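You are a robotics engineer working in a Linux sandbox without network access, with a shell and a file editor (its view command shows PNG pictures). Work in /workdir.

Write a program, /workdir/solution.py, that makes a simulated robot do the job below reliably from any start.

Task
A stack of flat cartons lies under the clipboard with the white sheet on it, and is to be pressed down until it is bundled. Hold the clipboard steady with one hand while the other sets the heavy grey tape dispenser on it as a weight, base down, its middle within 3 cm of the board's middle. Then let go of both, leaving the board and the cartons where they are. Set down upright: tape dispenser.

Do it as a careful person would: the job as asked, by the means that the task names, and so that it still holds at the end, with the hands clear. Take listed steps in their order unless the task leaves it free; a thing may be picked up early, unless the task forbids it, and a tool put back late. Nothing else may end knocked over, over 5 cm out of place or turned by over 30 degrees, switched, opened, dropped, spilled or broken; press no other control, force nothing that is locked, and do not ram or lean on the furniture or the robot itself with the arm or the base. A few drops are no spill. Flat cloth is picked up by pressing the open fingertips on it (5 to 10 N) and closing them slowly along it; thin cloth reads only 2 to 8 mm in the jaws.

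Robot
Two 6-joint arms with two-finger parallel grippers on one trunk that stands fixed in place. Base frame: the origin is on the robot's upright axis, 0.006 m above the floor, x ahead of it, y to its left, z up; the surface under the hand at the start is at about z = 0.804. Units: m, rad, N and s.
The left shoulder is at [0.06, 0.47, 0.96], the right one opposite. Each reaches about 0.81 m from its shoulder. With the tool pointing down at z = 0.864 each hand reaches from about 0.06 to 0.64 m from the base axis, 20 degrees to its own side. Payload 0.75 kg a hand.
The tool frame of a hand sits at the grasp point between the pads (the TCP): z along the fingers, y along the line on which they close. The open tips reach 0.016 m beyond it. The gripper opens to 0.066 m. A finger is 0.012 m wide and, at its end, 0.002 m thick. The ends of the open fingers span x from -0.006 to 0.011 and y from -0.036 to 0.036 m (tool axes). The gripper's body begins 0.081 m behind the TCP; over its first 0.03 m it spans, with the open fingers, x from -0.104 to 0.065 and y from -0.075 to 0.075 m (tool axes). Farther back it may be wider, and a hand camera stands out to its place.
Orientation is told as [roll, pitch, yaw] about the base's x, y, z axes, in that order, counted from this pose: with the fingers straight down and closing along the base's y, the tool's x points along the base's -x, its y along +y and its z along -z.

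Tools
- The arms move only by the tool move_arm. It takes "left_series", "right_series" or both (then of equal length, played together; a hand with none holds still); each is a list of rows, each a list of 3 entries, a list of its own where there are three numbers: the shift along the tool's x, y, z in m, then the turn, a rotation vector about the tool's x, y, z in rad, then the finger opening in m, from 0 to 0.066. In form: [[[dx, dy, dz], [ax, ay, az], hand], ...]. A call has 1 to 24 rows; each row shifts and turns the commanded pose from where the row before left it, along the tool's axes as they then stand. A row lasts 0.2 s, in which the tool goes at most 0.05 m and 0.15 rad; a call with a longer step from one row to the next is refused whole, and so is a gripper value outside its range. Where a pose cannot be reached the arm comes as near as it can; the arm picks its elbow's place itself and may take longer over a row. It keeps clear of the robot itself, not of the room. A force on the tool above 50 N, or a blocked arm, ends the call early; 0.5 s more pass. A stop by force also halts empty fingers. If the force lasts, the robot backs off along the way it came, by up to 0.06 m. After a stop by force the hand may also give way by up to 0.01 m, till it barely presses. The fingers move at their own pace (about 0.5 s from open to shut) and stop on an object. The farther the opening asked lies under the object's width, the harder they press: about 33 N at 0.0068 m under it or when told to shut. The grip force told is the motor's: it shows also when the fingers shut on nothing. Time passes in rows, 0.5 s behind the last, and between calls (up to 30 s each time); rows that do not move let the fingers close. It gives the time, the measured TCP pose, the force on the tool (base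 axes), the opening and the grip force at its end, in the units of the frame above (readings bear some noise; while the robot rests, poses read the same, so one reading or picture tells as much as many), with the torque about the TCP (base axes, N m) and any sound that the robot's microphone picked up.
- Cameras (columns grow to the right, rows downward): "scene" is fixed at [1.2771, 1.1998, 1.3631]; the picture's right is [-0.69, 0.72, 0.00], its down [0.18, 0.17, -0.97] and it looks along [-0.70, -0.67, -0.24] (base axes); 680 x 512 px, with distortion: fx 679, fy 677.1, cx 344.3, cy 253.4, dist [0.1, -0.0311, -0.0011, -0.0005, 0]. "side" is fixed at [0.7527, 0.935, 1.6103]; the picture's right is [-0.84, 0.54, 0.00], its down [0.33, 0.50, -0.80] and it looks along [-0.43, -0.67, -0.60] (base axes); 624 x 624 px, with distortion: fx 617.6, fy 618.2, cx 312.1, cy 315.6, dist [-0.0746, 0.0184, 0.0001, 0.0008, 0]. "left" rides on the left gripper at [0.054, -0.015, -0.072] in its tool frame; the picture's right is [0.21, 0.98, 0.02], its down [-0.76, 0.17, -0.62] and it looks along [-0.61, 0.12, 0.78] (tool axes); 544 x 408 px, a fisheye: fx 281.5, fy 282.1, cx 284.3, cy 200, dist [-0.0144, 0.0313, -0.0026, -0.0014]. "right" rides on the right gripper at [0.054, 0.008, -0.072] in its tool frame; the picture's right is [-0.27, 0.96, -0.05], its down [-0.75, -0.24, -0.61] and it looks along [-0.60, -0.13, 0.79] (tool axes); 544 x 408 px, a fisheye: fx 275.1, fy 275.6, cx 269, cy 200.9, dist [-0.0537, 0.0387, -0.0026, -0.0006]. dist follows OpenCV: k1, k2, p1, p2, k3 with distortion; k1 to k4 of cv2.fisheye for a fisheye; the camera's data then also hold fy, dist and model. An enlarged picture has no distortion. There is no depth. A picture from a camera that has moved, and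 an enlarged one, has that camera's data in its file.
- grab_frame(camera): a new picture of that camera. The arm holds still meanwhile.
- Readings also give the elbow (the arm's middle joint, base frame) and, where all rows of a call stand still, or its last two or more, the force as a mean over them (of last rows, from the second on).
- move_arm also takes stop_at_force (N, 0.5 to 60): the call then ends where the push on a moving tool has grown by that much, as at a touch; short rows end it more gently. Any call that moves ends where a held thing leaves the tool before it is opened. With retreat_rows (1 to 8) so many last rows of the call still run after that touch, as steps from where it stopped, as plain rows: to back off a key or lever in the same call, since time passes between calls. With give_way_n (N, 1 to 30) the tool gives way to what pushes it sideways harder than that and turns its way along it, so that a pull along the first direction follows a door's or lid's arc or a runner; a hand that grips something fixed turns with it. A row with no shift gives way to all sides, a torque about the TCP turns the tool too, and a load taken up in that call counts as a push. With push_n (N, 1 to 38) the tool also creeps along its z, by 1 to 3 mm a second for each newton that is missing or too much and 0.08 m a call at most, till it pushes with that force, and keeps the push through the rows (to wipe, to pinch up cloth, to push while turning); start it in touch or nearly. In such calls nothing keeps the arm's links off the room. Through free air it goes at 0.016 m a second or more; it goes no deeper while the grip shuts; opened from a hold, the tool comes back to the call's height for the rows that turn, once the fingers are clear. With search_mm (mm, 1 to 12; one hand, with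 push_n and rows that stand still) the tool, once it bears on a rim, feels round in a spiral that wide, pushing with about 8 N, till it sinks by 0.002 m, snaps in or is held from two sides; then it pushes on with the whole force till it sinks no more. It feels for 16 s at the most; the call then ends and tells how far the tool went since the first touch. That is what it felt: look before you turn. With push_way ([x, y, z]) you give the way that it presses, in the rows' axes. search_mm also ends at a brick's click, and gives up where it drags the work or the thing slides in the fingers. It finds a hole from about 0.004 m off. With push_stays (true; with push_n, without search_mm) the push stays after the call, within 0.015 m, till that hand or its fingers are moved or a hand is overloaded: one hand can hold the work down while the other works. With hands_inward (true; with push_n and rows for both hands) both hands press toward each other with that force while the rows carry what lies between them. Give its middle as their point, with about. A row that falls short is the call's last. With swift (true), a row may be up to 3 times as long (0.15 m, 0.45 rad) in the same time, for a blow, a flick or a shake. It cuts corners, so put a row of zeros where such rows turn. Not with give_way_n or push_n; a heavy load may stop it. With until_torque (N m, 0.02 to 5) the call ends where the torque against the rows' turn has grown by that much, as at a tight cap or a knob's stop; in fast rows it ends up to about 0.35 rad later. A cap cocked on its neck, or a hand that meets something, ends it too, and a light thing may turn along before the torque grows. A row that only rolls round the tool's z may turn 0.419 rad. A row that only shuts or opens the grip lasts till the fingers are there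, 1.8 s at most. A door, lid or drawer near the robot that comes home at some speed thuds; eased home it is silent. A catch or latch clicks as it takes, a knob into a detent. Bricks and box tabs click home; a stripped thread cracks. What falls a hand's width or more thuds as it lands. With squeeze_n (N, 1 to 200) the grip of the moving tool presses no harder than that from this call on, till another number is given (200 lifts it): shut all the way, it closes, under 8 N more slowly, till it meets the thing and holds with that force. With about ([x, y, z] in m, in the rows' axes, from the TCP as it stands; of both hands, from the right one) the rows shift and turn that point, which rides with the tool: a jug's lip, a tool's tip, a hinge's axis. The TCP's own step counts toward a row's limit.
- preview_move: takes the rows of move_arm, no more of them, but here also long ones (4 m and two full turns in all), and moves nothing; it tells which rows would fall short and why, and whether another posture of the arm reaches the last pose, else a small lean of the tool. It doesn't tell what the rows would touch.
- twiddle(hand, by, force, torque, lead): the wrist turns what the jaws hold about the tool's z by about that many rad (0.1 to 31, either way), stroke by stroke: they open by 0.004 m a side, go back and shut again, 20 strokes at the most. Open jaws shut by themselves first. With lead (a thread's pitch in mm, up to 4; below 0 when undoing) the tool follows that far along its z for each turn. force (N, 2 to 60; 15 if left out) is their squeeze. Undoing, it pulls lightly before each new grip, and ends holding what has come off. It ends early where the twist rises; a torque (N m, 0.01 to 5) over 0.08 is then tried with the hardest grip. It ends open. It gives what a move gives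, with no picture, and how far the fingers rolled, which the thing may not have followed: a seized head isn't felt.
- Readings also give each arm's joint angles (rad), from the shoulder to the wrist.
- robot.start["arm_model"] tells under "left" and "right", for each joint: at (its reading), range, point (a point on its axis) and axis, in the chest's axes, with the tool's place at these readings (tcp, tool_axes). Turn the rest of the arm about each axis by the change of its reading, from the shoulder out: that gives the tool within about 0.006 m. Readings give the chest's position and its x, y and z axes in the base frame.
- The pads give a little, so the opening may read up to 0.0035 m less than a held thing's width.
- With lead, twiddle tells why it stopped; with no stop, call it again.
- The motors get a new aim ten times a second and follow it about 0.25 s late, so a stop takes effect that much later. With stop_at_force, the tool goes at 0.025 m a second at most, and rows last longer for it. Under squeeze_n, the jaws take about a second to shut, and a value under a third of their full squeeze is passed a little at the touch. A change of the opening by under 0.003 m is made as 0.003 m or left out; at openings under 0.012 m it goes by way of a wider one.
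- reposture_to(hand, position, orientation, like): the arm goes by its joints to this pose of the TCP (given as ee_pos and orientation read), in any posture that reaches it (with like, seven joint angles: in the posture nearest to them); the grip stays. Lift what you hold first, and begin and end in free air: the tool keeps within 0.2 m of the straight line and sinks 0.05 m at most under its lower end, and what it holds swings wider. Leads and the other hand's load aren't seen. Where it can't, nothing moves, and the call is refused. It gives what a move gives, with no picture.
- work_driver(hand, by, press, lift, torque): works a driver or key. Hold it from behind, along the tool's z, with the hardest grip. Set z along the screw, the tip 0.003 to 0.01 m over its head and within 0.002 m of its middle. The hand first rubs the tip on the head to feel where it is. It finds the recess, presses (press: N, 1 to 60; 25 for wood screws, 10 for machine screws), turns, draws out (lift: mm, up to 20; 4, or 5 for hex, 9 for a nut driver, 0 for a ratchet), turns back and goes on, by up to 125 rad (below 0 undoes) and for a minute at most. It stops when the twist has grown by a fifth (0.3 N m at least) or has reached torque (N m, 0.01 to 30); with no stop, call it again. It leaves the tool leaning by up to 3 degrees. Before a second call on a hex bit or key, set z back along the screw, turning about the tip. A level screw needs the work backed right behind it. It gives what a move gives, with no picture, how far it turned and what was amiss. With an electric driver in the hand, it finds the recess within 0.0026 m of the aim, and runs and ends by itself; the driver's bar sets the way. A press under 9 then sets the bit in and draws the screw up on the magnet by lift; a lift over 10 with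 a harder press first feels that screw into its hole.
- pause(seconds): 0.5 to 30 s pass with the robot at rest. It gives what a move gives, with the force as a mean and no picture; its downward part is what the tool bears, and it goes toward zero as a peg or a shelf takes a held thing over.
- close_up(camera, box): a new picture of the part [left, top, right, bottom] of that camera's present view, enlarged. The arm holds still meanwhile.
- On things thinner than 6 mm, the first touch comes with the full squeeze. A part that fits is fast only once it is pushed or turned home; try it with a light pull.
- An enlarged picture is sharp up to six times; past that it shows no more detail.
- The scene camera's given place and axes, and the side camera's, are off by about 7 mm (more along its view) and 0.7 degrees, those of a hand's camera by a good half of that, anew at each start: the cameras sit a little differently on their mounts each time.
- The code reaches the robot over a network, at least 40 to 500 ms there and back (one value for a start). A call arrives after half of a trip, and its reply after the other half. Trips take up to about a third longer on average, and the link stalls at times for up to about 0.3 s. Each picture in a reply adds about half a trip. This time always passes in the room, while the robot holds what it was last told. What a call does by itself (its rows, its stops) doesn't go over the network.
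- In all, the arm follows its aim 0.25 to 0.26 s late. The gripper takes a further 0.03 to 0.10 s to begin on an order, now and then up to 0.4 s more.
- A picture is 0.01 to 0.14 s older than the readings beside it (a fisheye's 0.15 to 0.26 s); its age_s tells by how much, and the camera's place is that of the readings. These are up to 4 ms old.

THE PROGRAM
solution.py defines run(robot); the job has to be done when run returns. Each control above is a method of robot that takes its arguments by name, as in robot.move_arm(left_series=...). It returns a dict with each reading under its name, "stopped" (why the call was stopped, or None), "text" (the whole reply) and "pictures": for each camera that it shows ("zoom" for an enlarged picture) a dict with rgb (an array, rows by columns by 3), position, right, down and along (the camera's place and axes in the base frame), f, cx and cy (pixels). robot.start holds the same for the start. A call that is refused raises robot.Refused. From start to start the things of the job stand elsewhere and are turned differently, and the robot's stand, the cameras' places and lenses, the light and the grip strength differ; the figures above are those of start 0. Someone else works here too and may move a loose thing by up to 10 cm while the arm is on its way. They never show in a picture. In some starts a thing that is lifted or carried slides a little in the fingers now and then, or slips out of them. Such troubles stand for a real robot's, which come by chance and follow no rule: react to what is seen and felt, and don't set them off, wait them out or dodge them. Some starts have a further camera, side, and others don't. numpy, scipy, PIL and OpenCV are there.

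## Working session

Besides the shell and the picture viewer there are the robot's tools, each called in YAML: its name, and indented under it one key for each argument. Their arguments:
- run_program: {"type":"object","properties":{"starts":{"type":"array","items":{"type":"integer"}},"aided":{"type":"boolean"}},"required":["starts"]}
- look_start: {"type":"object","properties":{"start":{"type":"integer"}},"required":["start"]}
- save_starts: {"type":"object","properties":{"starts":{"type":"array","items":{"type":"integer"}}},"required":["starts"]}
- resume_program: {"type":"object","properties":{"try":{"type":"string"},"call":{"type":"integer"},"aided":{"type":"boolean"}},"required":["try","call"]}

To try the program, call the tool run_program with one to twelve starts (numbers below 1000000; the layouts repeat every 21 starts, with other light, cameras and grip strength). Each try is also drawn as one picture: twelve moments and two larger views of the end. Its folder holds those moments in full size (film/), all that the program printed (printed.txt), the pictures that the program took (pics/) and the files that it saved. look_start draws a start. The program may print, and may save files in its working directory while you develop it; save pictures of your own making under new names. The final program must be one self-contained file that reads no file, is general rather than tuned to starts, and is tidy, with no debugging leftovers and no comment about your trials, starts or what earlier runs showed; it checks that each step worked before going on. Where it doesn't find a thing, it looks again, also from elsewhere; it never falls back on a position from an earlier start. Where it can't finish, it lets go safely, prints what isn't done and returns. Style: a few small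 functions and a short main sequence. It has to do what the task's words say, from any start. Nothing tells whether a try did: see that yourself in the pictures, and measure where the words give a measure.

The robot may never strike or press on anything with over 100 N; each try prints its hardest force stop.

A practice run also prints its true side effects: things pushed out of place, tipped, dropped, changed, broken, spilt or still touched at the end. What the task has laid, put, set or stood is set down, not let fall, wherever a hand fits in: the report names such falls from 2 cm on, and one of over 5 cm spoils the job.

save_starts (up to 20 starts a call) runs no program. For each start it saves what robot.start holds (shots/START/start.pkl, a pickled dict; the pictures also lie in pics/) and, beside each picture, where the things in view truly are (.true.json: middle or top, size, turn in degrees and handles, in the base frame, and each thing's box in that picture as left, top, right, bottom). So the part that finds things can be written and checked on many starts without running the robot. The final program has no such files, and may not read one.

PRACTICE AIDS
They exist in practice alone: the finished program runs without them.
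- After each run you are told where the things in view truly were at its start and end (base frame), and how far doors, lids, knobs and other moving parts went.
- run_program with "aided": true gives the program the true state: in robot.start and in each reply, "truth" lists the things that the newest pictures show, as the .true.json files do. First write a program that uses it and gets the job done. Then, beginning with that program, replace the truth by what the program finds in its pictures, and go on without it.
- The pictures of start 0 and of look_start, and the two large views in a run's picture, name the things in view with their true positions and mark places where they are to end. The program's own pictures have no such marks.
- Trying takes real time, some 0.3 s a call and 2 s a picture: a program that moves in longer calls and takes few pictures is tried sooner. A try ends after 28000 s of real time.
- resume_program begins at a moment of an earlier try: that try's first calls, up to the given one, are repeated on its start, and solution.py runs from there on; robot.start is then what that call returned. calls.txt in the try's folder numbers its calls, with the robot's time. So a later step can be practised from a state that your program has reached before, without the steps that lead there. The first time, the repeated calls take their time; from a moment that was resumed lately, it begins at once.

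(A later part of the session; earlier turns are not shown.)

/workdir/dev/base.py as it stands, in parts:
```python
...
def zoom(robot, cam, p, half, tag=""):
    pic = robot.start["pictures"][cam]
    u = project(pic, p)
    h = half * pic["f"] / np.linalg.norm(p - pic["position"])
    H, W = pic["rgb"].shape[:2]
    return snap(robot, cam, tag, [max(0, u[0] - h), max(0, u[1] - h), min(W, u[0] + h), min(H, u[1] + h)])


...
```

run_program:
  starts: [74,75,76,77,78,79,80,81,82,83]

```text
start 74: the program ran to its end; ended at 144 s after 63 calls; force stops 0; side effects: none; picture: runs/033_start74/film.png
truly, at the start (base frame, m): tape dispenser middle [0.505, 0.322, 0.829], turned -99.0 degrees; clipboard middle [0.518, -0.033, 0.894], turned -178.0 degrees; blue screen cloth middle [0.353, 0.417, 0.795], its own corners [[0.432, 0.502, 0.795], [0.272, 0.496, 0.794], [0.278, 0.337, 0.794], [0.437, 0.343, 0.794]], 100% lying open; puzzle box middle [0.518, -0.033, 0.828], turned -178.0 degrees; computer mouse middle [0.515, -0.313, 0.81], turned -82.0 degrees; left mouse button middle [0.537, -0.294, 0.813], slid to -0.0 (shut 0.0, open 0.001); mouse wheel middle [0.543, -0.309, 0.815], turned to 0.0 degrees (shut 0.0, open 360.0); note card box middle [0.737, 0.292, 0.862], turned -174.0 degrees; top desk drawer middle [0.483, 0.135, 0.653], slid to 0.0 (shut 0.0, open 0.396); telephone flash key middle [0.609, 0.49, 0.828], slid to -0.0 (shut 0.0, open 0.002); right mouse button middle [0.541, -0.324, 0.813], slid to -0.0 (shut 0.0, open 0.001); coiled handset cord middle [0.457, 0.565, 0.806]
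truly, at the end (base frame, m): tape dispenser middle [0.521, -0.034, 0.927], turned -48.0 degrees; clipboard middle [0.52, -0.034, 0.894], turned -178.0 degrees; computer mouse middle [0.515, -0.313, 0.81], turned -82.0 degrees; left mouse button middle [0.537, -0.294, 0.813], slid to -0.0 (shut 0.0, open 0.001); mouse wheel middle [0.543, -0.309, 0.815], turned to 0.0 degrees (shut 0.0, open 360.0); right mouse button middle [0.541, -0.324, 0.813], slid to -0.0 (shut 0.0, open 0.001); puzzle box middle [0.518, -0.033, 0.828], turned -178.0 degrees; black dish middle [0.505, -0.445, 0.814], turned -178.0 degrees; first binder clip lever middle [0.527, -0.444, 0.816], turned to -0.0 degrees (shut 0.0, open 38.0); keyboard esc key middle [0.218, -0.4, 0.723], slid to -0.0 (shut 0.0, open 0.004); keyboard tick key middle [0.192, -0.4, 0.722], slid to -0.0 (shut 0.0, open 0.004); keyboard f one key middle [0.217, -0.44, 0.723], slid to -0.0 (shut 0.0, open 0.004); keyboard one key middle [0.192, -0.42, 0.722], slid to -0.0 (shut 0.0, open 0.004); keyboard tab key middle [0.172, -0.405, 0.72], slid to -0.0 (shut 0.0, open 0.004); keyboard f two key middle [0.217, -0.46, 0.723], slid to -0.0 (shut 0.0, open 0.004); keyboard two key middle [0.191, -0.439, 0.722], slid to -0.0 (shut 0.0, open 0.004)
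truly, parts that move: left mouse button slides from 0 (shut) to 1 (open) mm: -0 at the start, -0 to -0 on the way, -0 at the end; mouse wheel turns from 0 (shut) to 360 (open) degrees: 0 at the start, 0 to 0 on the way, 0 at the end; top desk drawer slides from 0 (shut) to 396 (open) mm: 0 at the start, 0 to 0 on the way, 0 at the end; telephone flash key slides from 0 (shut) to 2 (open) mm: -0 at the start, -0 to -0 on the way, -0 at the end; right mouse button slides from 0 (shut) to 1 (open) mm: -0 at the start, -0 to -0 on the way, -0 at the end; keyboard esc key slides from 0 (shut) to 4 (open) mm: -0 at the start, -0 to -0 on the way, -0 at the end; keyboard tick key slides from 0 (shut) to 4 (open) mm: -0 at the start, -0 to -0 on the way, -0 at the end; keyboard f one key slides from 0 (shut) to 4 (open) mm: -0 at the start, -0 to -0 on the way, -0 at the end
Done: the dispenser stands 1 mm from the board's middle.

start 75: the program ran to its end; ended at 162 s after 65 calls; force stops 0; side effects: none; picture: runs/033_start75/film.png
truly, at the start (base frame, m): tape dispenser middle [0.378, 0.166, 0.852], turned -104.0 degrees; clipboard middle [0.538, -0.04, 0.92], turned 179.0 degrees; puzzle box middle [0.538, -0.04, 0.851], turned 179.0 degrees; left mouse button middle [0.474, -0.312, 0.836], slid to -0.0 (shut 0.0, open 0.001); mouse wheel middle [0.483, -0.325, 0.837], turned to 0.0 degrees (shut 0.0, open 360.0); computer mouse middle [0.457, -0.336, 0.832], turned -68.0 degrees; right mouse button middle [0.486, -0.341, 0.836], slid to -0.0 (shut 0.0, open 0.001)
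truly, at the end (base frame, m): tape dispenser middle [0.542, -0.041, 0.953], turned -48.0 degrees; clipboard middle [0.539, -0.041, 0.92], turned 179.0 degrees; left mouse button middle [0.474, -0.312, 0.836], slid to -0.0 (shut 0.0, open 0.001); mouse wheel middle [0.483, -0.325, 0.837], turned to 0.0 degrees (shut 0.0, open 360.0); computer mouse middle [0.457, -0.336, 0.832], turned -68.0 degrees; right mouse button middle [0.486, -0.341, 0.836], slid to -0.0 (shut 0.0, open 0.001); puzzle box middle [0.538, -0.041, 0.851], turned 179.0 degrees; second binder clip lever middle [0.51, -0.495, 0.839], turned to -0.0 degrees (shut 0.0, open 38.0); binder clip middle [0.513, -0.49, 0.828], turned -29.0 degrees; black dish middle [0.528, -0.507, 0.836], turned 145.0 degrees; keyboard esc key middle [0.209, -0.402, 0.743], slid to -0.0 (shut 0.0, open 0.004); first binder clip lever middle [0.546, -0.52, 0.839], turned to -0.0 degrees (shut 0.0, open 38.0); binder clip middle [0.544, -0.525, 0.828], turned 153.0 degrees; keyboard tick key middle [0.182, -0.401, 0.741], slid to -0.0 (shut 0.0, open 0.004); keyboard f one key middle [0.206, -0.443, 0.743], slid to -0.0 (shut 0.0, open 0.004); keyboard one key middle [0.181, -0.421, 0.741], slid to -0.0 (shut 0.0, open 0.004)
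truly, parts that move: left mouse button slides from 0 (shut) to 1 (open) mm: -0 at the start, -0 to -0 on the way, -0 at the end; mouse wheel turns from 0 (shut) to 360 (open) degrees: 0 at the start, 0 to 0 on the way, 0 at the end; right mouse button slides from 0 (shut) to 1 (open) mm: -0 at the start, -0 to -0 on the way, -0 at the end; second binder clip lever turns from 0 (shut) to 38 (open) degrees: -0 at the start, -0 to -0 on the way, -0 at the end; first binder clip lever turns from 0 (shut) to 38 (open) degrees: -0 at the start, -0 to -0 on the way, -0 at the end; keyboard esc key slides from 0 (shut) to 4 (open) mm: -0 at the start, -0 to -0 on the way, -0 at the end; keyboard tick key slides from 0 (shut) to 4 (open) mm: -0 at the start, -0 to -0 on the way, -0 at the end; keyboard f one key slides from 0 (shut) to 4 (open) mm: -0 at the start, -0 to -0 on the way, -0 at the end
Done: the dispenser stands 2 mm from the board's middle.

start 76: the program ran to its end; ended at 22 s after 8 calls; force stops 0; side effects: none; picture: runs/033_start76/film.png
truly, at the start (base frame, m): tape dispenser middle [0.039, 0.99, 0.802], turned -17.0 degrees; clipboard middle [0.38, 0.878, 0.866], turned -93.0 degrees
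truly, at the end (base frame, m): tape dispenser middle [0.039, 0.99, 0.802], turned -17.0 degrees; clipboard middle [0.38, 0.878, 0.866], turned -93.0 degrees
The clipboard is not weighed down as asked: the right hand cannot reach the clipboard to hold it steady

start 77: the program ran to its end; ended at 240 s after 101 calls; force stops 0; side effects: none; picture: runs/033_start77/film.png
truly, at the start (base frame, m): tape dispenser middle [0.29, 0.217, 0.765], turned -88.0 degrees; clipboard middle [0.472, -0.03, 0.827], turned -178.0 degrees; puzzle box middle [0.472, -0.03, 0.764], turned -178.0 degrees; left mouse button middle [0.489, -0.274, 0.751], slid to -0.0 (shut 0.0, open 0.001); computer mouse middle [0.469, -0.291, 0.748], turned -82.0 degrees; blue screen cloth middle [0.318, 0.389, 0.734], its own corners [[0.393, 0.468, 0.734], [0.243, 0.463, 0.733], [0.249, 0.315, 0.733], [0.396, 0.32, 0.733]], 100% lying open; mouse wheel middle [0.494, -0.287, 0.752], turned to 0.0 degrees (shut 0.0, open 360.0); right mouse button middle [0.493, -0.302, 0.751], slid to -0.0 (shut 0.0, open 0.001); red jar lid middle [0.704, 0.195, 0.826], turned 150.0 degrees; second binder clip lever middle [0.439, -0.416, 0.753], turned to -0.0 degrees (shut 0.0, open 38.0); binder clip middle [0.438, -0.41, 0.744], turned 8.0 degrees; top desk drawer middle [0.44, 0.126, 0.602], slid to 0.0 (shut 0.0, open 0.369); black dish middle [0.458, -0.415, 0.751], turned -178.0 degrees; first binder clip lever middle [0.479, -0.414, 0.753], turned to -0.0 degrees (shut 0.0, open 38.0)
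truly, at the end (base frame, m): tape dispenser middle [0.473, -0.028, 0.857], turned -51.0 degrees; clipboard middle [0.472, -0.03, 0.826], turned -178.0 degrees; computer mouse middle [0.469, -0.291, 0.748], turned -82.0 degrees; left mouse button middle [0.489, -0.274, 0.751], slid to -0.0 (shut 0.0, open 0.001); mouse wheel middle [0.494, -0.287, 0.752], turned to 0.0 degrees (shut 0.0, open 360.0); right mouse button middle [0.493, -0.302, 0.751], slid to -0.0 (shut 0.0, open 0.001); second binder clip lever middle [0.439, -0.416, 0.753], turned to -0.0 degrees (shut 0.0, open 38.0); puzzle box middle [0.472, -0.03, 0.764], turned -178.0 degrees; binder clip middle [0.438, -0.41, 0.744], turned 8.0 degrees; black dish middle [0.458, -0.415, 0.751], turned -178.0 degrees; first binder clip lever middle [0.479, -0.414, 0.753], turned to -0.0 degrees (shut 0.0, open 38.0); keyboard esc key middle [0.191, -0.372, 0.667], slid to -0.0 (shut 0.0, open 0.003); note card box middle [0.642, -0.354, 0.796], turned 114.0 degrees; keyboard tick key middle [0.167, -0.372, 0.666], slid to -0.0 (shut 0.0, open 0.003); keyboard f one key middle [0.191, -0.409, 0.667], slid to -0.0 (shut 0.0, open 0.003); keyboard one key middle [0.167, -0.39, 0.666], slid to -0.0 (shut 0.0, open 0.003)
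truly, parts that move: left mouse button slides from 0 (shut) to 1 (open) mm: -0 at the start, -0 to -0 on the way, -0 at the end; mouse wheel turns from 0 (shut) to 360 (open) degrees: 0 at the start, 0 to 0 on the way, 0 at the end; right mouse button slides from 0 (shut) to 1 (open) mm: -0 at the start, -0 to -0 on the way, -0 at the end; second binder clip lever turns from 0 (shut) to 38 (open) degrees: -0 at the start, -0 to -0 on the way, -0 at the end; top desk drawer slides from 0 (shut) to 369 (open) mm: 0 at the start, 0 to 0 on the way, 0 at the end; first binder clip lever turns from 0 (shut) to 38 (open) degrees: -0 at the start, -0 to -0 on the way, -0 at the end; keyboard esc key slides from 0 (shut) to 3 (open) mm: -0 at the start, -0 to -0 on the way, -0 at the end; keyboard tick key slides from 0 (shut) to 3 (open) mm: -0 at the start, -0 to -0 on the way, -0 at the end
Starting over: the dispenser hangs too low
Done: the dispenser stands 2 mm from the board's middle.

start 78: the program ran to its end; ended at 149 s after 66 calls; force stops 0; side effects: none; picture: runs/033_start78/film.png
truly, at the start (base frame, m): tape dispenser middle [0.551, 0.149, 0.753], turned -106.0 degrees; clipboard middle [0.525, -0.114, 0.814], turned 174.0 degrees; puzzle box middle [0.525, -0.114, 0.752], turned 174.0 degrees; left mouse button middle [0.51, -0.356, 0.738], slid to -0.0 (shut 0.0, open 0.001); computer mouse middle [0.488, -0.37, 0.735], turned -90.0 degrees; mouse wheel middle [0.514, -0.37, 0.74], turned to 0.0 degrees (shut 0.0, open 360.0); right mouse button middle [0.511, -0.384, 0.739], slid to -0.0 (shut 0.0, open 0.001); blue screen cloth middle [0.428, 0.319, 0.722], its own corners [[0.511, 0.388, 0.722], [0.363, 0.401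, 0.721], [0.35, 0.255, 0.721], [0.496, 0.241, 0.721]], 100% lying open
truly, at the end (base frame, m): tape dispenser middle [0.527, -0.112, 0.844], turned -52.0 degrees; clipboard middle [0.526, -0.114, 0.814], turned 174.0 degrees; computer mouse middle [0.488, -0.37, 0.735], turned -90.0 degrees; left mouse button middle [0.51, -0.356, 0.738], slid to -0.0 (shut 0.0, open 0.001); mouse wheel middle [0.514, -0.37, 0.74], turned to 0.0 degrees (shut 0.0, open 360.0); right mouse button middle [0.511, -0.384, 0.739], slid to -0.0 (shut 0.0, open 0.001); puzzle box middle [0.525, -0.114, 0.752], turned 174.0 degrees; second binder clip lever middle [0.443, -0.49, 0.741], turned to -0.0 degrees (shut 0.0, open 38.0); binder clip middle [0.443, -0.484, 0.731], turned 0.0 degrees; black dish middle [0.462, -0.491, 0.739], turned 174.0 degrees; first binder clip lever middle [0.482, -0.492, 0.741], turned to -0.0 degrees (shut 0.0, open 38.0); binder clip middle [0.483, -0.498, 0.731], turned -178.0 degrees; keyboard esc key middle [0.204, -0.414, 0.655], slid to -0.0 (shut 0.0, open 0.003); keyboard tick key middle [0.18, -0.411, 0.654], slid to -0.0 (shut 0.0, open 0.003); keyboard f one key middle [0.199, -0.451, 0.655], slid to -0.0 (shut 0.0, open 0.003); keyboard one key middle [0.178, -0.429, 0.654], slid to -0.0 (shut 0.0, open 0.003)
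truly, parts that move: left mouse button slides from 0 (shut) to 1 (open) mm: -0 at the start, -0 to -0 on the way, -0 at the end; mouse wheel turns from 0 (shut) to 360 (open) degrees: 0 at the start, 0 to 0 on the way, 0 at the end; right mouse button slides from 0 (shut) to 1 (open) mm: -0 at the start, -0 to -0 on the way, -0 at the end; second binder clip lever turns from 0 (shut) to 38 (open) degrees: -0 at the start, -0 to -0 on the way, -0 at the end; first binder clip lever turns from 0 (shut) to 38 (open) degrees: -0 at the start, -0 to -0 on the way, -0 at the end; keyboard esc key slides from 0 (shut) to 3 (open) mm: -0 at the start, -0 to -0 on the way, -0 at the end; keyboard tick key slides from 0 (shut) to 3 (open) mm: -0 at the start, -0 to -0 on the way, -0 at the end; keyboard f one key slides from 0 (shut) to 3 (open) mm: -0 at the start, -0 to -0 on the way, -0 at the end
Done: the dispenser stands 3 mm from the board's middle.

start 79: the program ran to its end; ended at 203 s after 91 calls; force stops 0; side effects: none; picture: runs/033_start79/film.png
truly, at the start (base frame, m): tape dispenser middle [0.662, 0.179, 0.825], turned -91.0 degrees; clipboard middle [0.546, -0.051, 0.891], turned 175.0 degrees; puzzle box middle [0.546, -0.051, 0.824], turned 175.0 degrees; computer mouse middle [0.455, -0.316, 0.806], turned -111.0 degrees; coiled handset cord middle [0.556, 0.55, 0.802]; left mouse button middle [0.483, -0.31, 0.81], slid to -0.0 (shut 0.0, open 0.001); mouse wheel middle [0.481, -0.326, 0.811], turned to 0.0 degrees (shut 0.0, open 360.0); right mouse button middle [0.473, -0.339, 0.81], slid to -0.0 (shut 0.0, open 0.001); blue screen cloth middle [0.435, 0.415, 0.791], its own corners [[0.524, 0.491, 0.792], [0.364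, 0.503, 0.791], [0.351, 0.344, 0.791], [0.509, 0.332, 0.791]], 100% lying open
truly, at the end (base frame, m): tape dispenser middle [0.55, -0.049, 0.923], turned -46.0 degrees; clipboard middle [0.547, -0.051, 0.891], turned 175.0 degrees; computer mouse middle [0.455, -0.316, 0.806], turned -111.0 degrees; left mouse button middle [0.483, -0.31, 0.81], slid to -0.0 (shut 0.0, open 0.001); mouse wheel middle [0.481, -0.326, 0.811], turned to 0.0 degrees (shut 0.0, open 360.0); right mouse button middle [0.473, -0.339, 0.81], slid to -0.0 (shut 0.0, open 0.001); puzzle box middle [0.546, -0.052, 0.824], turned 175.0 degrees; second binder clip lever middle [0.463, -0.459, 0.812], turned to -0.0 degrees (shut 0.0, open 38.0); binder clip middle [0.463, -0.453, 0.802], turned 1.0 degrees; black dish middle [0.484, -0.46, 0.81], turned 175.0 degrees; first binder clip lever middle [0.506, -0.461, 0.812], turned to -0.0 degrees (shut 0.0, open 38.0); binder clip middle [0.506, -0.467, 0.802], turned -177.0 degrees; keyboard esc key middle [0.204, -0.381, 0.72], slid to -0.0 (shut 0.0, open 0.004); keyboard tick key middle [0.178, -0.378, 0.718], slid to -0.0 (shut 0.0, open 0.004); keyboard f one key middle [0.199, -0.42, 0.72], slid to -0.0 (shut 0.0, open 0.004); keyboard one key middle [0.176, -0.397, 0.718], slid to -0.0 (shut 0.0, open 0.004)
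truly, parts that move: left mouse button slides from 0 (shut) to 1 (open) mm: -0 at the start, -0 to -0 on the way, -0 at the end; mouse wheel turns from 0 (shut) to 360 (open) degrees: 0 at the start, 0 to 0 on the way, 0 at the end; right mouse button slides from 0 (shut) to 1 (open) mm: -0 at the start, -0 to -0 on the way, -0 at the end; first binder clip lever turns from 0 (shut) to 38 (open) degrees: -0 at the start, -0 to -0 on the way, -0 at the end; keyboard esc key slides from 0 (shut) to 4 (open) mm: -0 at the start, -0 to -0 on the way, -0 at the end; keyboard tick key slides from 0 (shut) to 4 (open) mm: -0 at the start, -0 to -0 on the way, -0 at the end; keyboard f one key slides from 0 (shut) to 4 (open) mm: -0 at the start, -0 to -0 on the way, -0 at the end; keyboard one key slides from 0 (shut) to 4 (open) mm: -0 at the start, -0 to -0 on the way, -0 at the end
Done: the dispenser stands 3 mm from the board's middle.

start 80: the program ran to its end; ended at 153 s after 64 calls; force stops 0; side effects: none; picture: runs/033_start80/film.png
truly, at the start (base frame, m): tape dispenser middle [0.587, 0.156, 0.831], turned -102.0 degrees; clipboard middle [0.539, -0.061, 0.897], turned -177.0 degrees; stereo power button middle [0.449, 0.968, 0.888], slid to -0.0 (shut 0.0, open 0.002); coiled handset cord middle [0.468, 0.539, 0.808]; puzzle box middle [0.539, -0.061, 0.83], turned -177.0 degrees; stereo tuning knob middle [0.463, 1.028, 0.899], turned to 0.0 degrees (shut 0.0, open 270.0); stereo disc lid middle [0.587, 0.988, 0.889], turned to -0.0 degrees (shut 0.0, open 100.0); music disc middle [0.586, 0.997, 0.878], turned -147.0 degrees; blue screen cloth middle [0.365, 0.388, 0.797], its own corners [[0.444, 0.476, 0.798],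 [0.283, 0.466, 0.797], [0.292, 0.307, 0.797], [0.451, 0.316, 0.797]], 100% lying open; telephone handset middle [0.668, 0.571, 0.852], turned -87.0 degrees; telephone redial key middle [0.62, 0.5, 0.831], slid to -0.0 (shut 0.0, open 0.002); stereo middle [0.588, 1.004, 0.96], turned 3.0 degrees; telephone star key middle [0.649, 0.506, 0.831], slid to -0.0 (shut 0.0, open 0.002); telephone flash key middle [0.622, 0.466, 0.831], slid to -0.0 (shut 0.0, open 0.002)
truly, at the end (base frame, m): tape dispenser middle [0.544, -0.059, 0.93], turned -47.0 degrees; clipboard middle [0.539, -0.061, 0.897], turned -177.0 degrees; computer mouse middle [0.558, -0.35, 0.812], turned -109.0 degrees; left mouse button middle [0.586, -0.344, 0.816], slid to -0.0 (shut 0.0, open 0.001); mouse wheel middle [0.584, -0.359, 0.817], turned to 0.0 degrees (shut 0.0, open 360.0); right mouse button middle [0.576, -0.373, 0.816], slid to -0.0 (shut 0.0, open 0.001); puzzle box middle [0.539, -0.061, 0.83], turned -177.0 degrees; second binder clip lever middle [0.511, -0.478, 0.819], turned to -0.0 degrees (shut 0.0, open 38.0); binder clip middle [0.51, -0.472, 0.808], turned 9.0 degrees; black dish middle [0.532, -0.476, 0.816], turned -177.0 degrees; first binder clip lever middle [0.554, -0.474, 0.819], turned to -0.0 degrees (shut 0.0, open 38.0); binder clip middle [0.555, -0.48, 0.808], turned -169.0 degrees; keyboard esc key middle [0.243, -0.435, 0.725], slid to -0.0 (shut 0.0, open 0.004); keyboard tick key middle [0.217, -0.435, 0.724], slid to -0.0 (shut 0.0, open 0.004); keyboard f one key middle [0.243, -0.475, 0.725], slid to -0.0 (shut 0.0, open 0.004); keyboard one key middle [0.217, -0.455, 0.724], slid to -0.0 (shut 0.0, open 0.004)
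truly, parts that move: stereo power button slides from 0 (shut) to 2 (open) mm: -0 at the start, -0 to -0 on the way, -0 at the end; stereo tuning knob turns from 0 (shut) to 270 (open) degrees: 0 at the start, 0 to 0 on the way, 0 at the end; stereo disc lid turns from 0 (shut) to 100 (open) degrees: -0 at the start, -0 to -0 on the way, -0 at the end; telephone redial key slides from 0 (shut) to 2 (open) mm: -0 at the start, -0 to -0 on the way, -0 at the end; telephone star key slides from 0 (shut) to 2 (open) mm: -0 at the start, -0 to -0 on the way, -0 at the end; telephone flash key slides from 0 (shut) to 2 (open) mm: -0 at the start, -0 to -0 on the way, -0 at the end; left mouse button slides from 0 (shut) to 1 (open) mm: -0 at the start, -0 to -0 on the way, -0 at the end; mouse wheel turns from 0 (shut) to 360 (open) degrees: 0 at the start, 0 to 0 on the way, 0 at the end
Done: the dispenser stands 5 mm from the board's middle.

start 81: the program ran to its end; ended at 156 s after 68 calls; force stops 0; side effects: none; picture: runs/033_start81/film.png
truly, at the start (base frame, m): tape dispenser middle [0.459, 0.154, 0.723], turned -73.0 degrees; clipboard middle [0.499, -0.04, 0.781], turned -178.0 degrees; puzzle box middle [0.499, -0.04, 0.722], turned -178.0 degrees; computer mouse middle [0.547, -0.289, 0.706], turned -118.0 degrees; blue screen cloth middle [0.35, 0.359, 0.693], its own corners [[0.42, 0.436, 0.693], [0.277, 0.429, 0.692], [0.284, 0.288, 0.692], [0.425, 0.294, 0.692]], 100% lying open; left mouse button middle [0.572, -0.287, 0.709], slid to -0.0 (shut 0.0, open 0.001); mouse wheel middle [0.568, -0.3, 0.71], turned to 0.0 degrees (shut 0.0, open 360.0); right mouse button middle [0.559, -0.311, 0.709], slid to -0.0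 (shut 0.0, open 0.001); second binder clip lever middle [0.471, -0.409, 0.711], turned to -0.0 degrees (shut 0.0, open 38.0); binder clip middle [0.47, -0.404, 0.702], turned 8.0 degrees; first binder clip lever middle [0.508, -0.407, 0.711], turned to -0.0 degrees (shut 0.0, open 38.0); black dish middle [0.489, -0.408, 0.709], turned -178.0 degrees; telephone flash key middle [0.578, 0.425, 0.722], slid to -0.0 (shut 0.0, open 0.002); telephone hash key middle [0.604, 0.422, 0.722], slid to -0.0 (shut 0.0, open 0.002); telephone redial key middle [0.577, 0.455, 0.722], slid to -0.0 (shut 0.0, open 0.002); telephone number nine key middle [0.622, 0.423, 0.722], slid to -0.0 (shut 0.0, open 0.002)
truly, at the end (base frame, m): tape dispenser middle [0.503, -0.041, 0.81], turned -49.0 degrees; clipboard middle [0.5, -0.04, 0.781], turned -178.0 degrees; computer mouse middle [0.547, -0.289, 0.706], turned -118.0 degrees; puzzle box middle [0.5, -0.04, 0.722], turned -178.0 degrees; right mouse button middle [0.559, -0.311, 0.709], slid to -0.0 (shut 0.0, open 0.001); left mouse button middle [0.572, -0.287, 0.709], slid to -0.0 (shut 0.0, open 0.001); mouse wheel middle [0.568, -0.3, 0.71], turned to 0.0 degrees (shut 0.0, open 360.0); black dish middle [0.489, -0.408, 0.709], turned -178.0 degrees; first binder clip lever middle [0.508, -0.407, 0.711], turned to -0.0 degrees (shut 0.0, open 38.0); binder clip middle [0.509, -0.412, 0.702], turned -170.0 degrees; keyboard esc key middle [0.233, -0.369, 0.629], slid to -0.0 (shut 0.0, open 0.003); keyboard tick key middle [0.21, -0.369, 0.627], slid to -0.0 (shut 0.0, open 0.003); keyboard f one key middle [0.233, -0.404, 0.629], slid to -0.0 (shut 0.0, open 0.003); keyboard one key middle [0.21, -0.386, 0.627], slid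 to -0.0 (shut 0.0, open 0.003); keyboard tab key middle [0.193, -0.373, 0.626], slid to -0.0 (shut 0.0, open 0.003); keyboard f two key middle [0.233, -0.422, 0.629], slid to -0.0 (shut 0.0, open 0.003)
truly, parts that move: left mouse button slides from 0 (shut) to 1 (open) mm: -0 at the start, -0 to -0 on the way, -0 at the end; mouse wheel turns from 0 (shut) to 360 (open) degrees: 0 at the start, 0 to 0 on the way, 0 at the end; right mouse button slides from 0 (shut) to 1 (open) mm: -0 at the start, -0 to -0 on the way, -0 at the end; second binder clip lever turns from 0 (shut) to 38 (open) degrees: -0 at the start, -0 to -0 on the way, -0 at the end; first binder clip lever turns from 0 (shut) to 38 (open) degrees: -0 at the start, -0 to -0 on the way, -0 at the end; telephone flash key slides from 0 (shut) to 2 (open) mm: -0 at the start, -0 to -0 on the way, -0 at the end; telephone hash key slides from 0 (shut) to 2 (open) mm: -0 at the start, -0 to -0 on the way, -0 at the end; telephone redial key slides from 0 (shut) to 2 (open) mm: -0 at the start, -0 to -0 on the way, -0 at the end
Starting over: the dispenser is not where it was
Done: the dispenser stands 3 mm from the board's middle.

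start 82: the program ran to its end; ended at 280 s after 105 calls; force stops 0; side effects: none; picture: runs/033_start82/film.png
truly, at the start (base frame, m): tape dispenser middle [0.596, 0.143, 0.754], turned -107.0 degrees; clipboard middle [0.522, -0.073, 0.814], turned 177.0 degrees; puzzle box middle [0.522, -0.073, 0.753], turned 177.0 degrees; blue screen cloth middle [0.409, 0.35, 0.723], its own corners [[0.488, 0.421, 0.723], [0.342, 0.428, 0.722], [0.334, 0.283, 0.722], [0.479, 0.276, 0.722]], 100% lying open; computer mouse middle [0.525, -0.327, 0.737], turned -121.0 degrees; left mouse button middle [0.551, -0.326, 0.74], slid to -0.0 (shut 0.0, open 0.001); mouse wheel middle [0.546, -0.34, 0.741], turned to 0.0 degrees (shut 0.0, open 360.0); right mouse button middle [0.537, -0.35, 0.74], slid to -0.0 (shut 0.0, open 0.001)
truly, at the end (base frame, m): tape dispenser middle [0.526, -0.075, 0.843], turned -51.0 degrees; clipboard middle [0.524, -0.073, 0.814], turned 176.0 degrees; computer mouse middle [0.525, -0.327, 0.737], turned -121.0 degrees; right mouse button middle [0.537, -0.35, 0.74], slid to -0.0 (shut 0.0, open 0.001); left mouse button middle [0.551, -0.326, 0.74], slid to -0.0 (shut 0.0, open 0.001); mouse wheel middle [0.546, -0.34, 0.741], turned to 0.0 degrees (shut 0.0, open 360.0); puzzle box middle [0.522, -0.073, 0.753], turned 177.0 degrees; second binder clip lever middle [0.457, -0.446, 0.742], turned to -0.0 degrees (shut 0.0, open 38.0); binder clip middle [0.456, -0.441, 0.732], turned 3.0 degrees; black dish middle [0.476, -0.447, 0.74], turned 177.0 degrees; first binder clip lever middle [0.495, -0.447, 0.742], turned to -0.0 degrees (shut 0.0, open 38.0); binder clip middle [0.496, -0.453, 0.732],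 turned -175.0 degrees; red jar lid middle [0.652, -0.363, 0.813], turned 79.0 degrees; white jar middle [0.652, -0.363, 0.77], turned 79.0 degrees; keyboard esc key middle [0.218, -0.382, 0.658], slid to -0.0 (shut 0.0, open 0.003); keyboard tick key middle [0.195, -0.379, 0.656], slid to -0.0 (shut 0.0, open 0.003)
truly, parts that move: left mouse button slides from 0 (shut) to 1 (open) mm: -0 at the start, -0 to -0 on the way, -0 at the end; mouse wheel turns from 0 (shut) to 360 (open) degrees: 0 at the start, 0 to 0 on the way, 0 at the end; right mouse button slides from 0 (shut) to 1 (open) mm: -0 at the start, -0 to -0 on the way, -0 at the end; second binder clip lever turns from 0 (shut) to 38 (open) degrees: -0 at the start, -0 to -0 on the way, -0 at the end; first binder clip lever turns from 0 (shut) to 38 (open) degrees: -0 at the start, -0 to -0 on the way, -0 at the end; keyboard esc key slides from 0 (shut) to 3 (open) mm: -0 at the start, -0 to -0 on the way, -0 at the end; keyboard tick key slides from 0 (shut) to 3 (open) mm: -0 at the start, -0 to -0 on the way, -0 at the end; keyboard f one key slides from 0 (shut) to 3 (open) mm: -0 at the start, -0 to -0 on the way, -0 at the end
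Starting over: the dispenser is not where it was
Done: the dispenser stands 2 mm from the board's middle.

start 83: the program ran to its end; ended at 246 s after 105 calls; force stops 0; side effects: none; picture: runs/033_start83/film.png
truly, at the start (base frame, m): tape dispenser middle [0.577, 0.188, 0.833], turned -87.0 degrees; clipboard middle [0.557, -0.168, 0.899], turned -179.0 degrees; stereo power button middle [0.492, 0.864, 0.889], slid to -0.0 (shut 0.0, open 0.002); stereo source button middle [0.525, 0.865, 0.889], slid to -0.0 (shut 0.0, open 0.002); stereo tuning knob middle [0.507, 0.924, 0.9], turned to 0.0 degrees (shut 0.0, open 270.0); stereo disc lid middle [0.63, 0.881, 0.89], turned to -0.0 degrees (shut 0.0, open 100.0); puzzle box middle [0.557, -0.168, 0.832], turned -179.0 degrees; coiled handset cord middle [0.501, 0.434, 0.809]; music disc middle [0.63, 0.89, 0.88], turned -149.0 degrees; stereo middle [0.632, 0.897, 0.962], turned 1.0 degrees; stereo back button middle [0.736, 0.841, 0.889], slid to -0.0 (shut 0.0, open 0.002)
truly, at the end (base frame, m): tape dispenser middle [0.554, -0.174, 0.931], turned -52.0 degrees; clipboard middle [0.559, -0.169, 0.899], turned -179.0 degrees; computer mouse middle [0.552, -0.45, 0.814], turned -83.0 degrees; left mouse button middle [0.574, -0.431, 0.817], slid to -0.0 (shut 0.0, open 0.001); mouse wheel middle [0.58, -0.446, 0.819], turned to 0.0 degrees (shut 0.0, open 360.0); right mouse button middle [0.578, -0.461, 0.817], slid to -0.0 (shut 0.0, open 0.001); puzzle box middle [0.557, -0.168, 0.832], turned -179.0 degrees; second binder clip lever middle [0.52, -0.584, 0.82], turned to -0.0 degrees (shut 0.0, open 38.0); binder clip middle [0.519, -0.578, 0.809], turned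 7.0 degrees; black dish middle [0.541, -0.583, 0.817], turned -179.0 degrees; first binder clip lever middle [0.563, -0.582, 0.82], turned to -0.0 degrees (shut 0.0, open 38.0); binder clip middle [0.563, -0.588, 0.809], turned -171.0 degrees; keyboard esc key middle [0.252, -0.535, 0.727], slid to -0.0 (shut 0.0, open 0.004); keyboard tick key middle [0.226, -0.535, 0.725], slid to -0.0 (shut 0.0, open 0.004); keyboard f one key middle [0.251, -0.575, 0.727], slid to -0.0 (shut 0.0, open 0.004); keyboard one key middle [0.226, -0.555, 0.725], slid to -0.0 (shut 0.0, open 0.004)
truly, parts that move: stereo power button slides from 0 (shut) to 2 (open) mm: -0 at the start, -0 to -0 on the way, -0 at the end; stereo source button slides from 0 (shut) to 2 (open) mm: -0 at the start, -0 to -0 on the way, -0 at the end; stereo tuning knob turns from 0 (shut) to 270 (open) degrees: 0 at the start, 0 to 0 on the way, 0 at the end; stereo disc lid turns from 0 (shut) to 100 (open) degrees: -0 at the start, -0 to -0 on the way, -0 at the end; stereo back button slides from 0 (shut) to 2 (open) mm: -0 at the start, -0 to -0 on the way, -0 at the end; left mouse button slides from 0 (shut) to 1 (open) mm: -0 at the start, -0 to -0 on the way, -0 at the end; mouse wheel turns from 0 (shut) to 360 (open) degrees: 0 at the start, 0 to 0 on the way, 0 at the end; right mouse button slides from 0 (shut) to 1 (open) mm: -0 at the start, -0 to -0 on the way, -0 at the end
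Starting over: the dispenser is not where it was
Done: the dispenser stands 7 mm from the board's middle.
```

```bash
cd /workdir && cmp solution.py dev/final_v2.py && cmp solution.py runs/033_start83/solution.py && echo same && python - <<'E'
from PIL import Image, ImageDraw
import glob, numpy as np
z=sorted(glob.glob('runs/033_start77/pics/*zoom.png')); print([f.split('/')[-1] for f in z])
fs=z[len(z)//4:len(z)//4*3]+[sorted(glob.glob(f'runs/033_start{s}/film/*.png'))[-1] for s in (76,77,82,83)]
print(fs[-4:])
W=Image.new('RGB',(1400,700))
for i,f in enumerate(fs[:8]):
    m=Image.open(f).convert('RGB'); m.thumbnail((350,350))
    m=Image.fromarray(((np.asarray(m)/255.)**0.7*255).astype('uint8'))
    ImageDraw.Draw(m).text((4,4),f.split('_start')[1],fill=(255,255,0))
    W.paste(m,(350*(i%4),350*(i//4)))
W.save('dev/a.png')
E
```

```text
same
['008_zoom.png', '009_zoom.png', '045_zoom.png', '046_zoom.png', '096_zoom.png', '097_zoom.png', '101_zoom.png', '102_zoom.png']
['runs/033_start76/film/11_22s.png', 'runs/033_start77/film/11_240s.png', 'runs/033_start82/film/11_280s.png', 'runs/033_start83/film/11_246s.png']
```

View /workdir/dev/a.png

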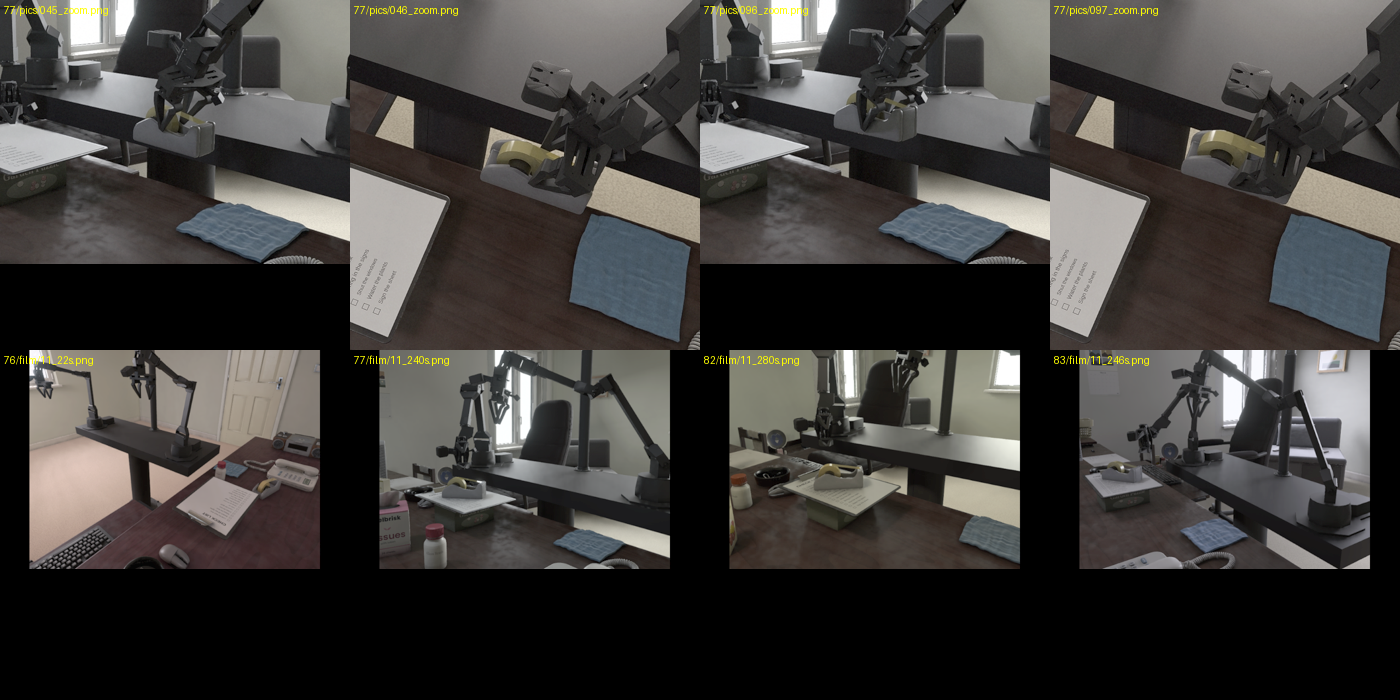

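```bash
cd /workdir && cmp solution.py dev/final_v2.py && echo "identical to tested build" && python3 -c "import ast;t=ast.parse(open('solution.py').read());print('parses; run defined:',any(getattr(n,'name','')=='run' for n in t.body))"; wc -l solution.py; grep -nE "\bopen\(|pickle|truth|imread|imwrite|np\.(load|save)" solution.py || echo "no file access or truth use"
```

```text
identical to tested build
parses; run defined: True
851 solution.py
no file access or truth use
```

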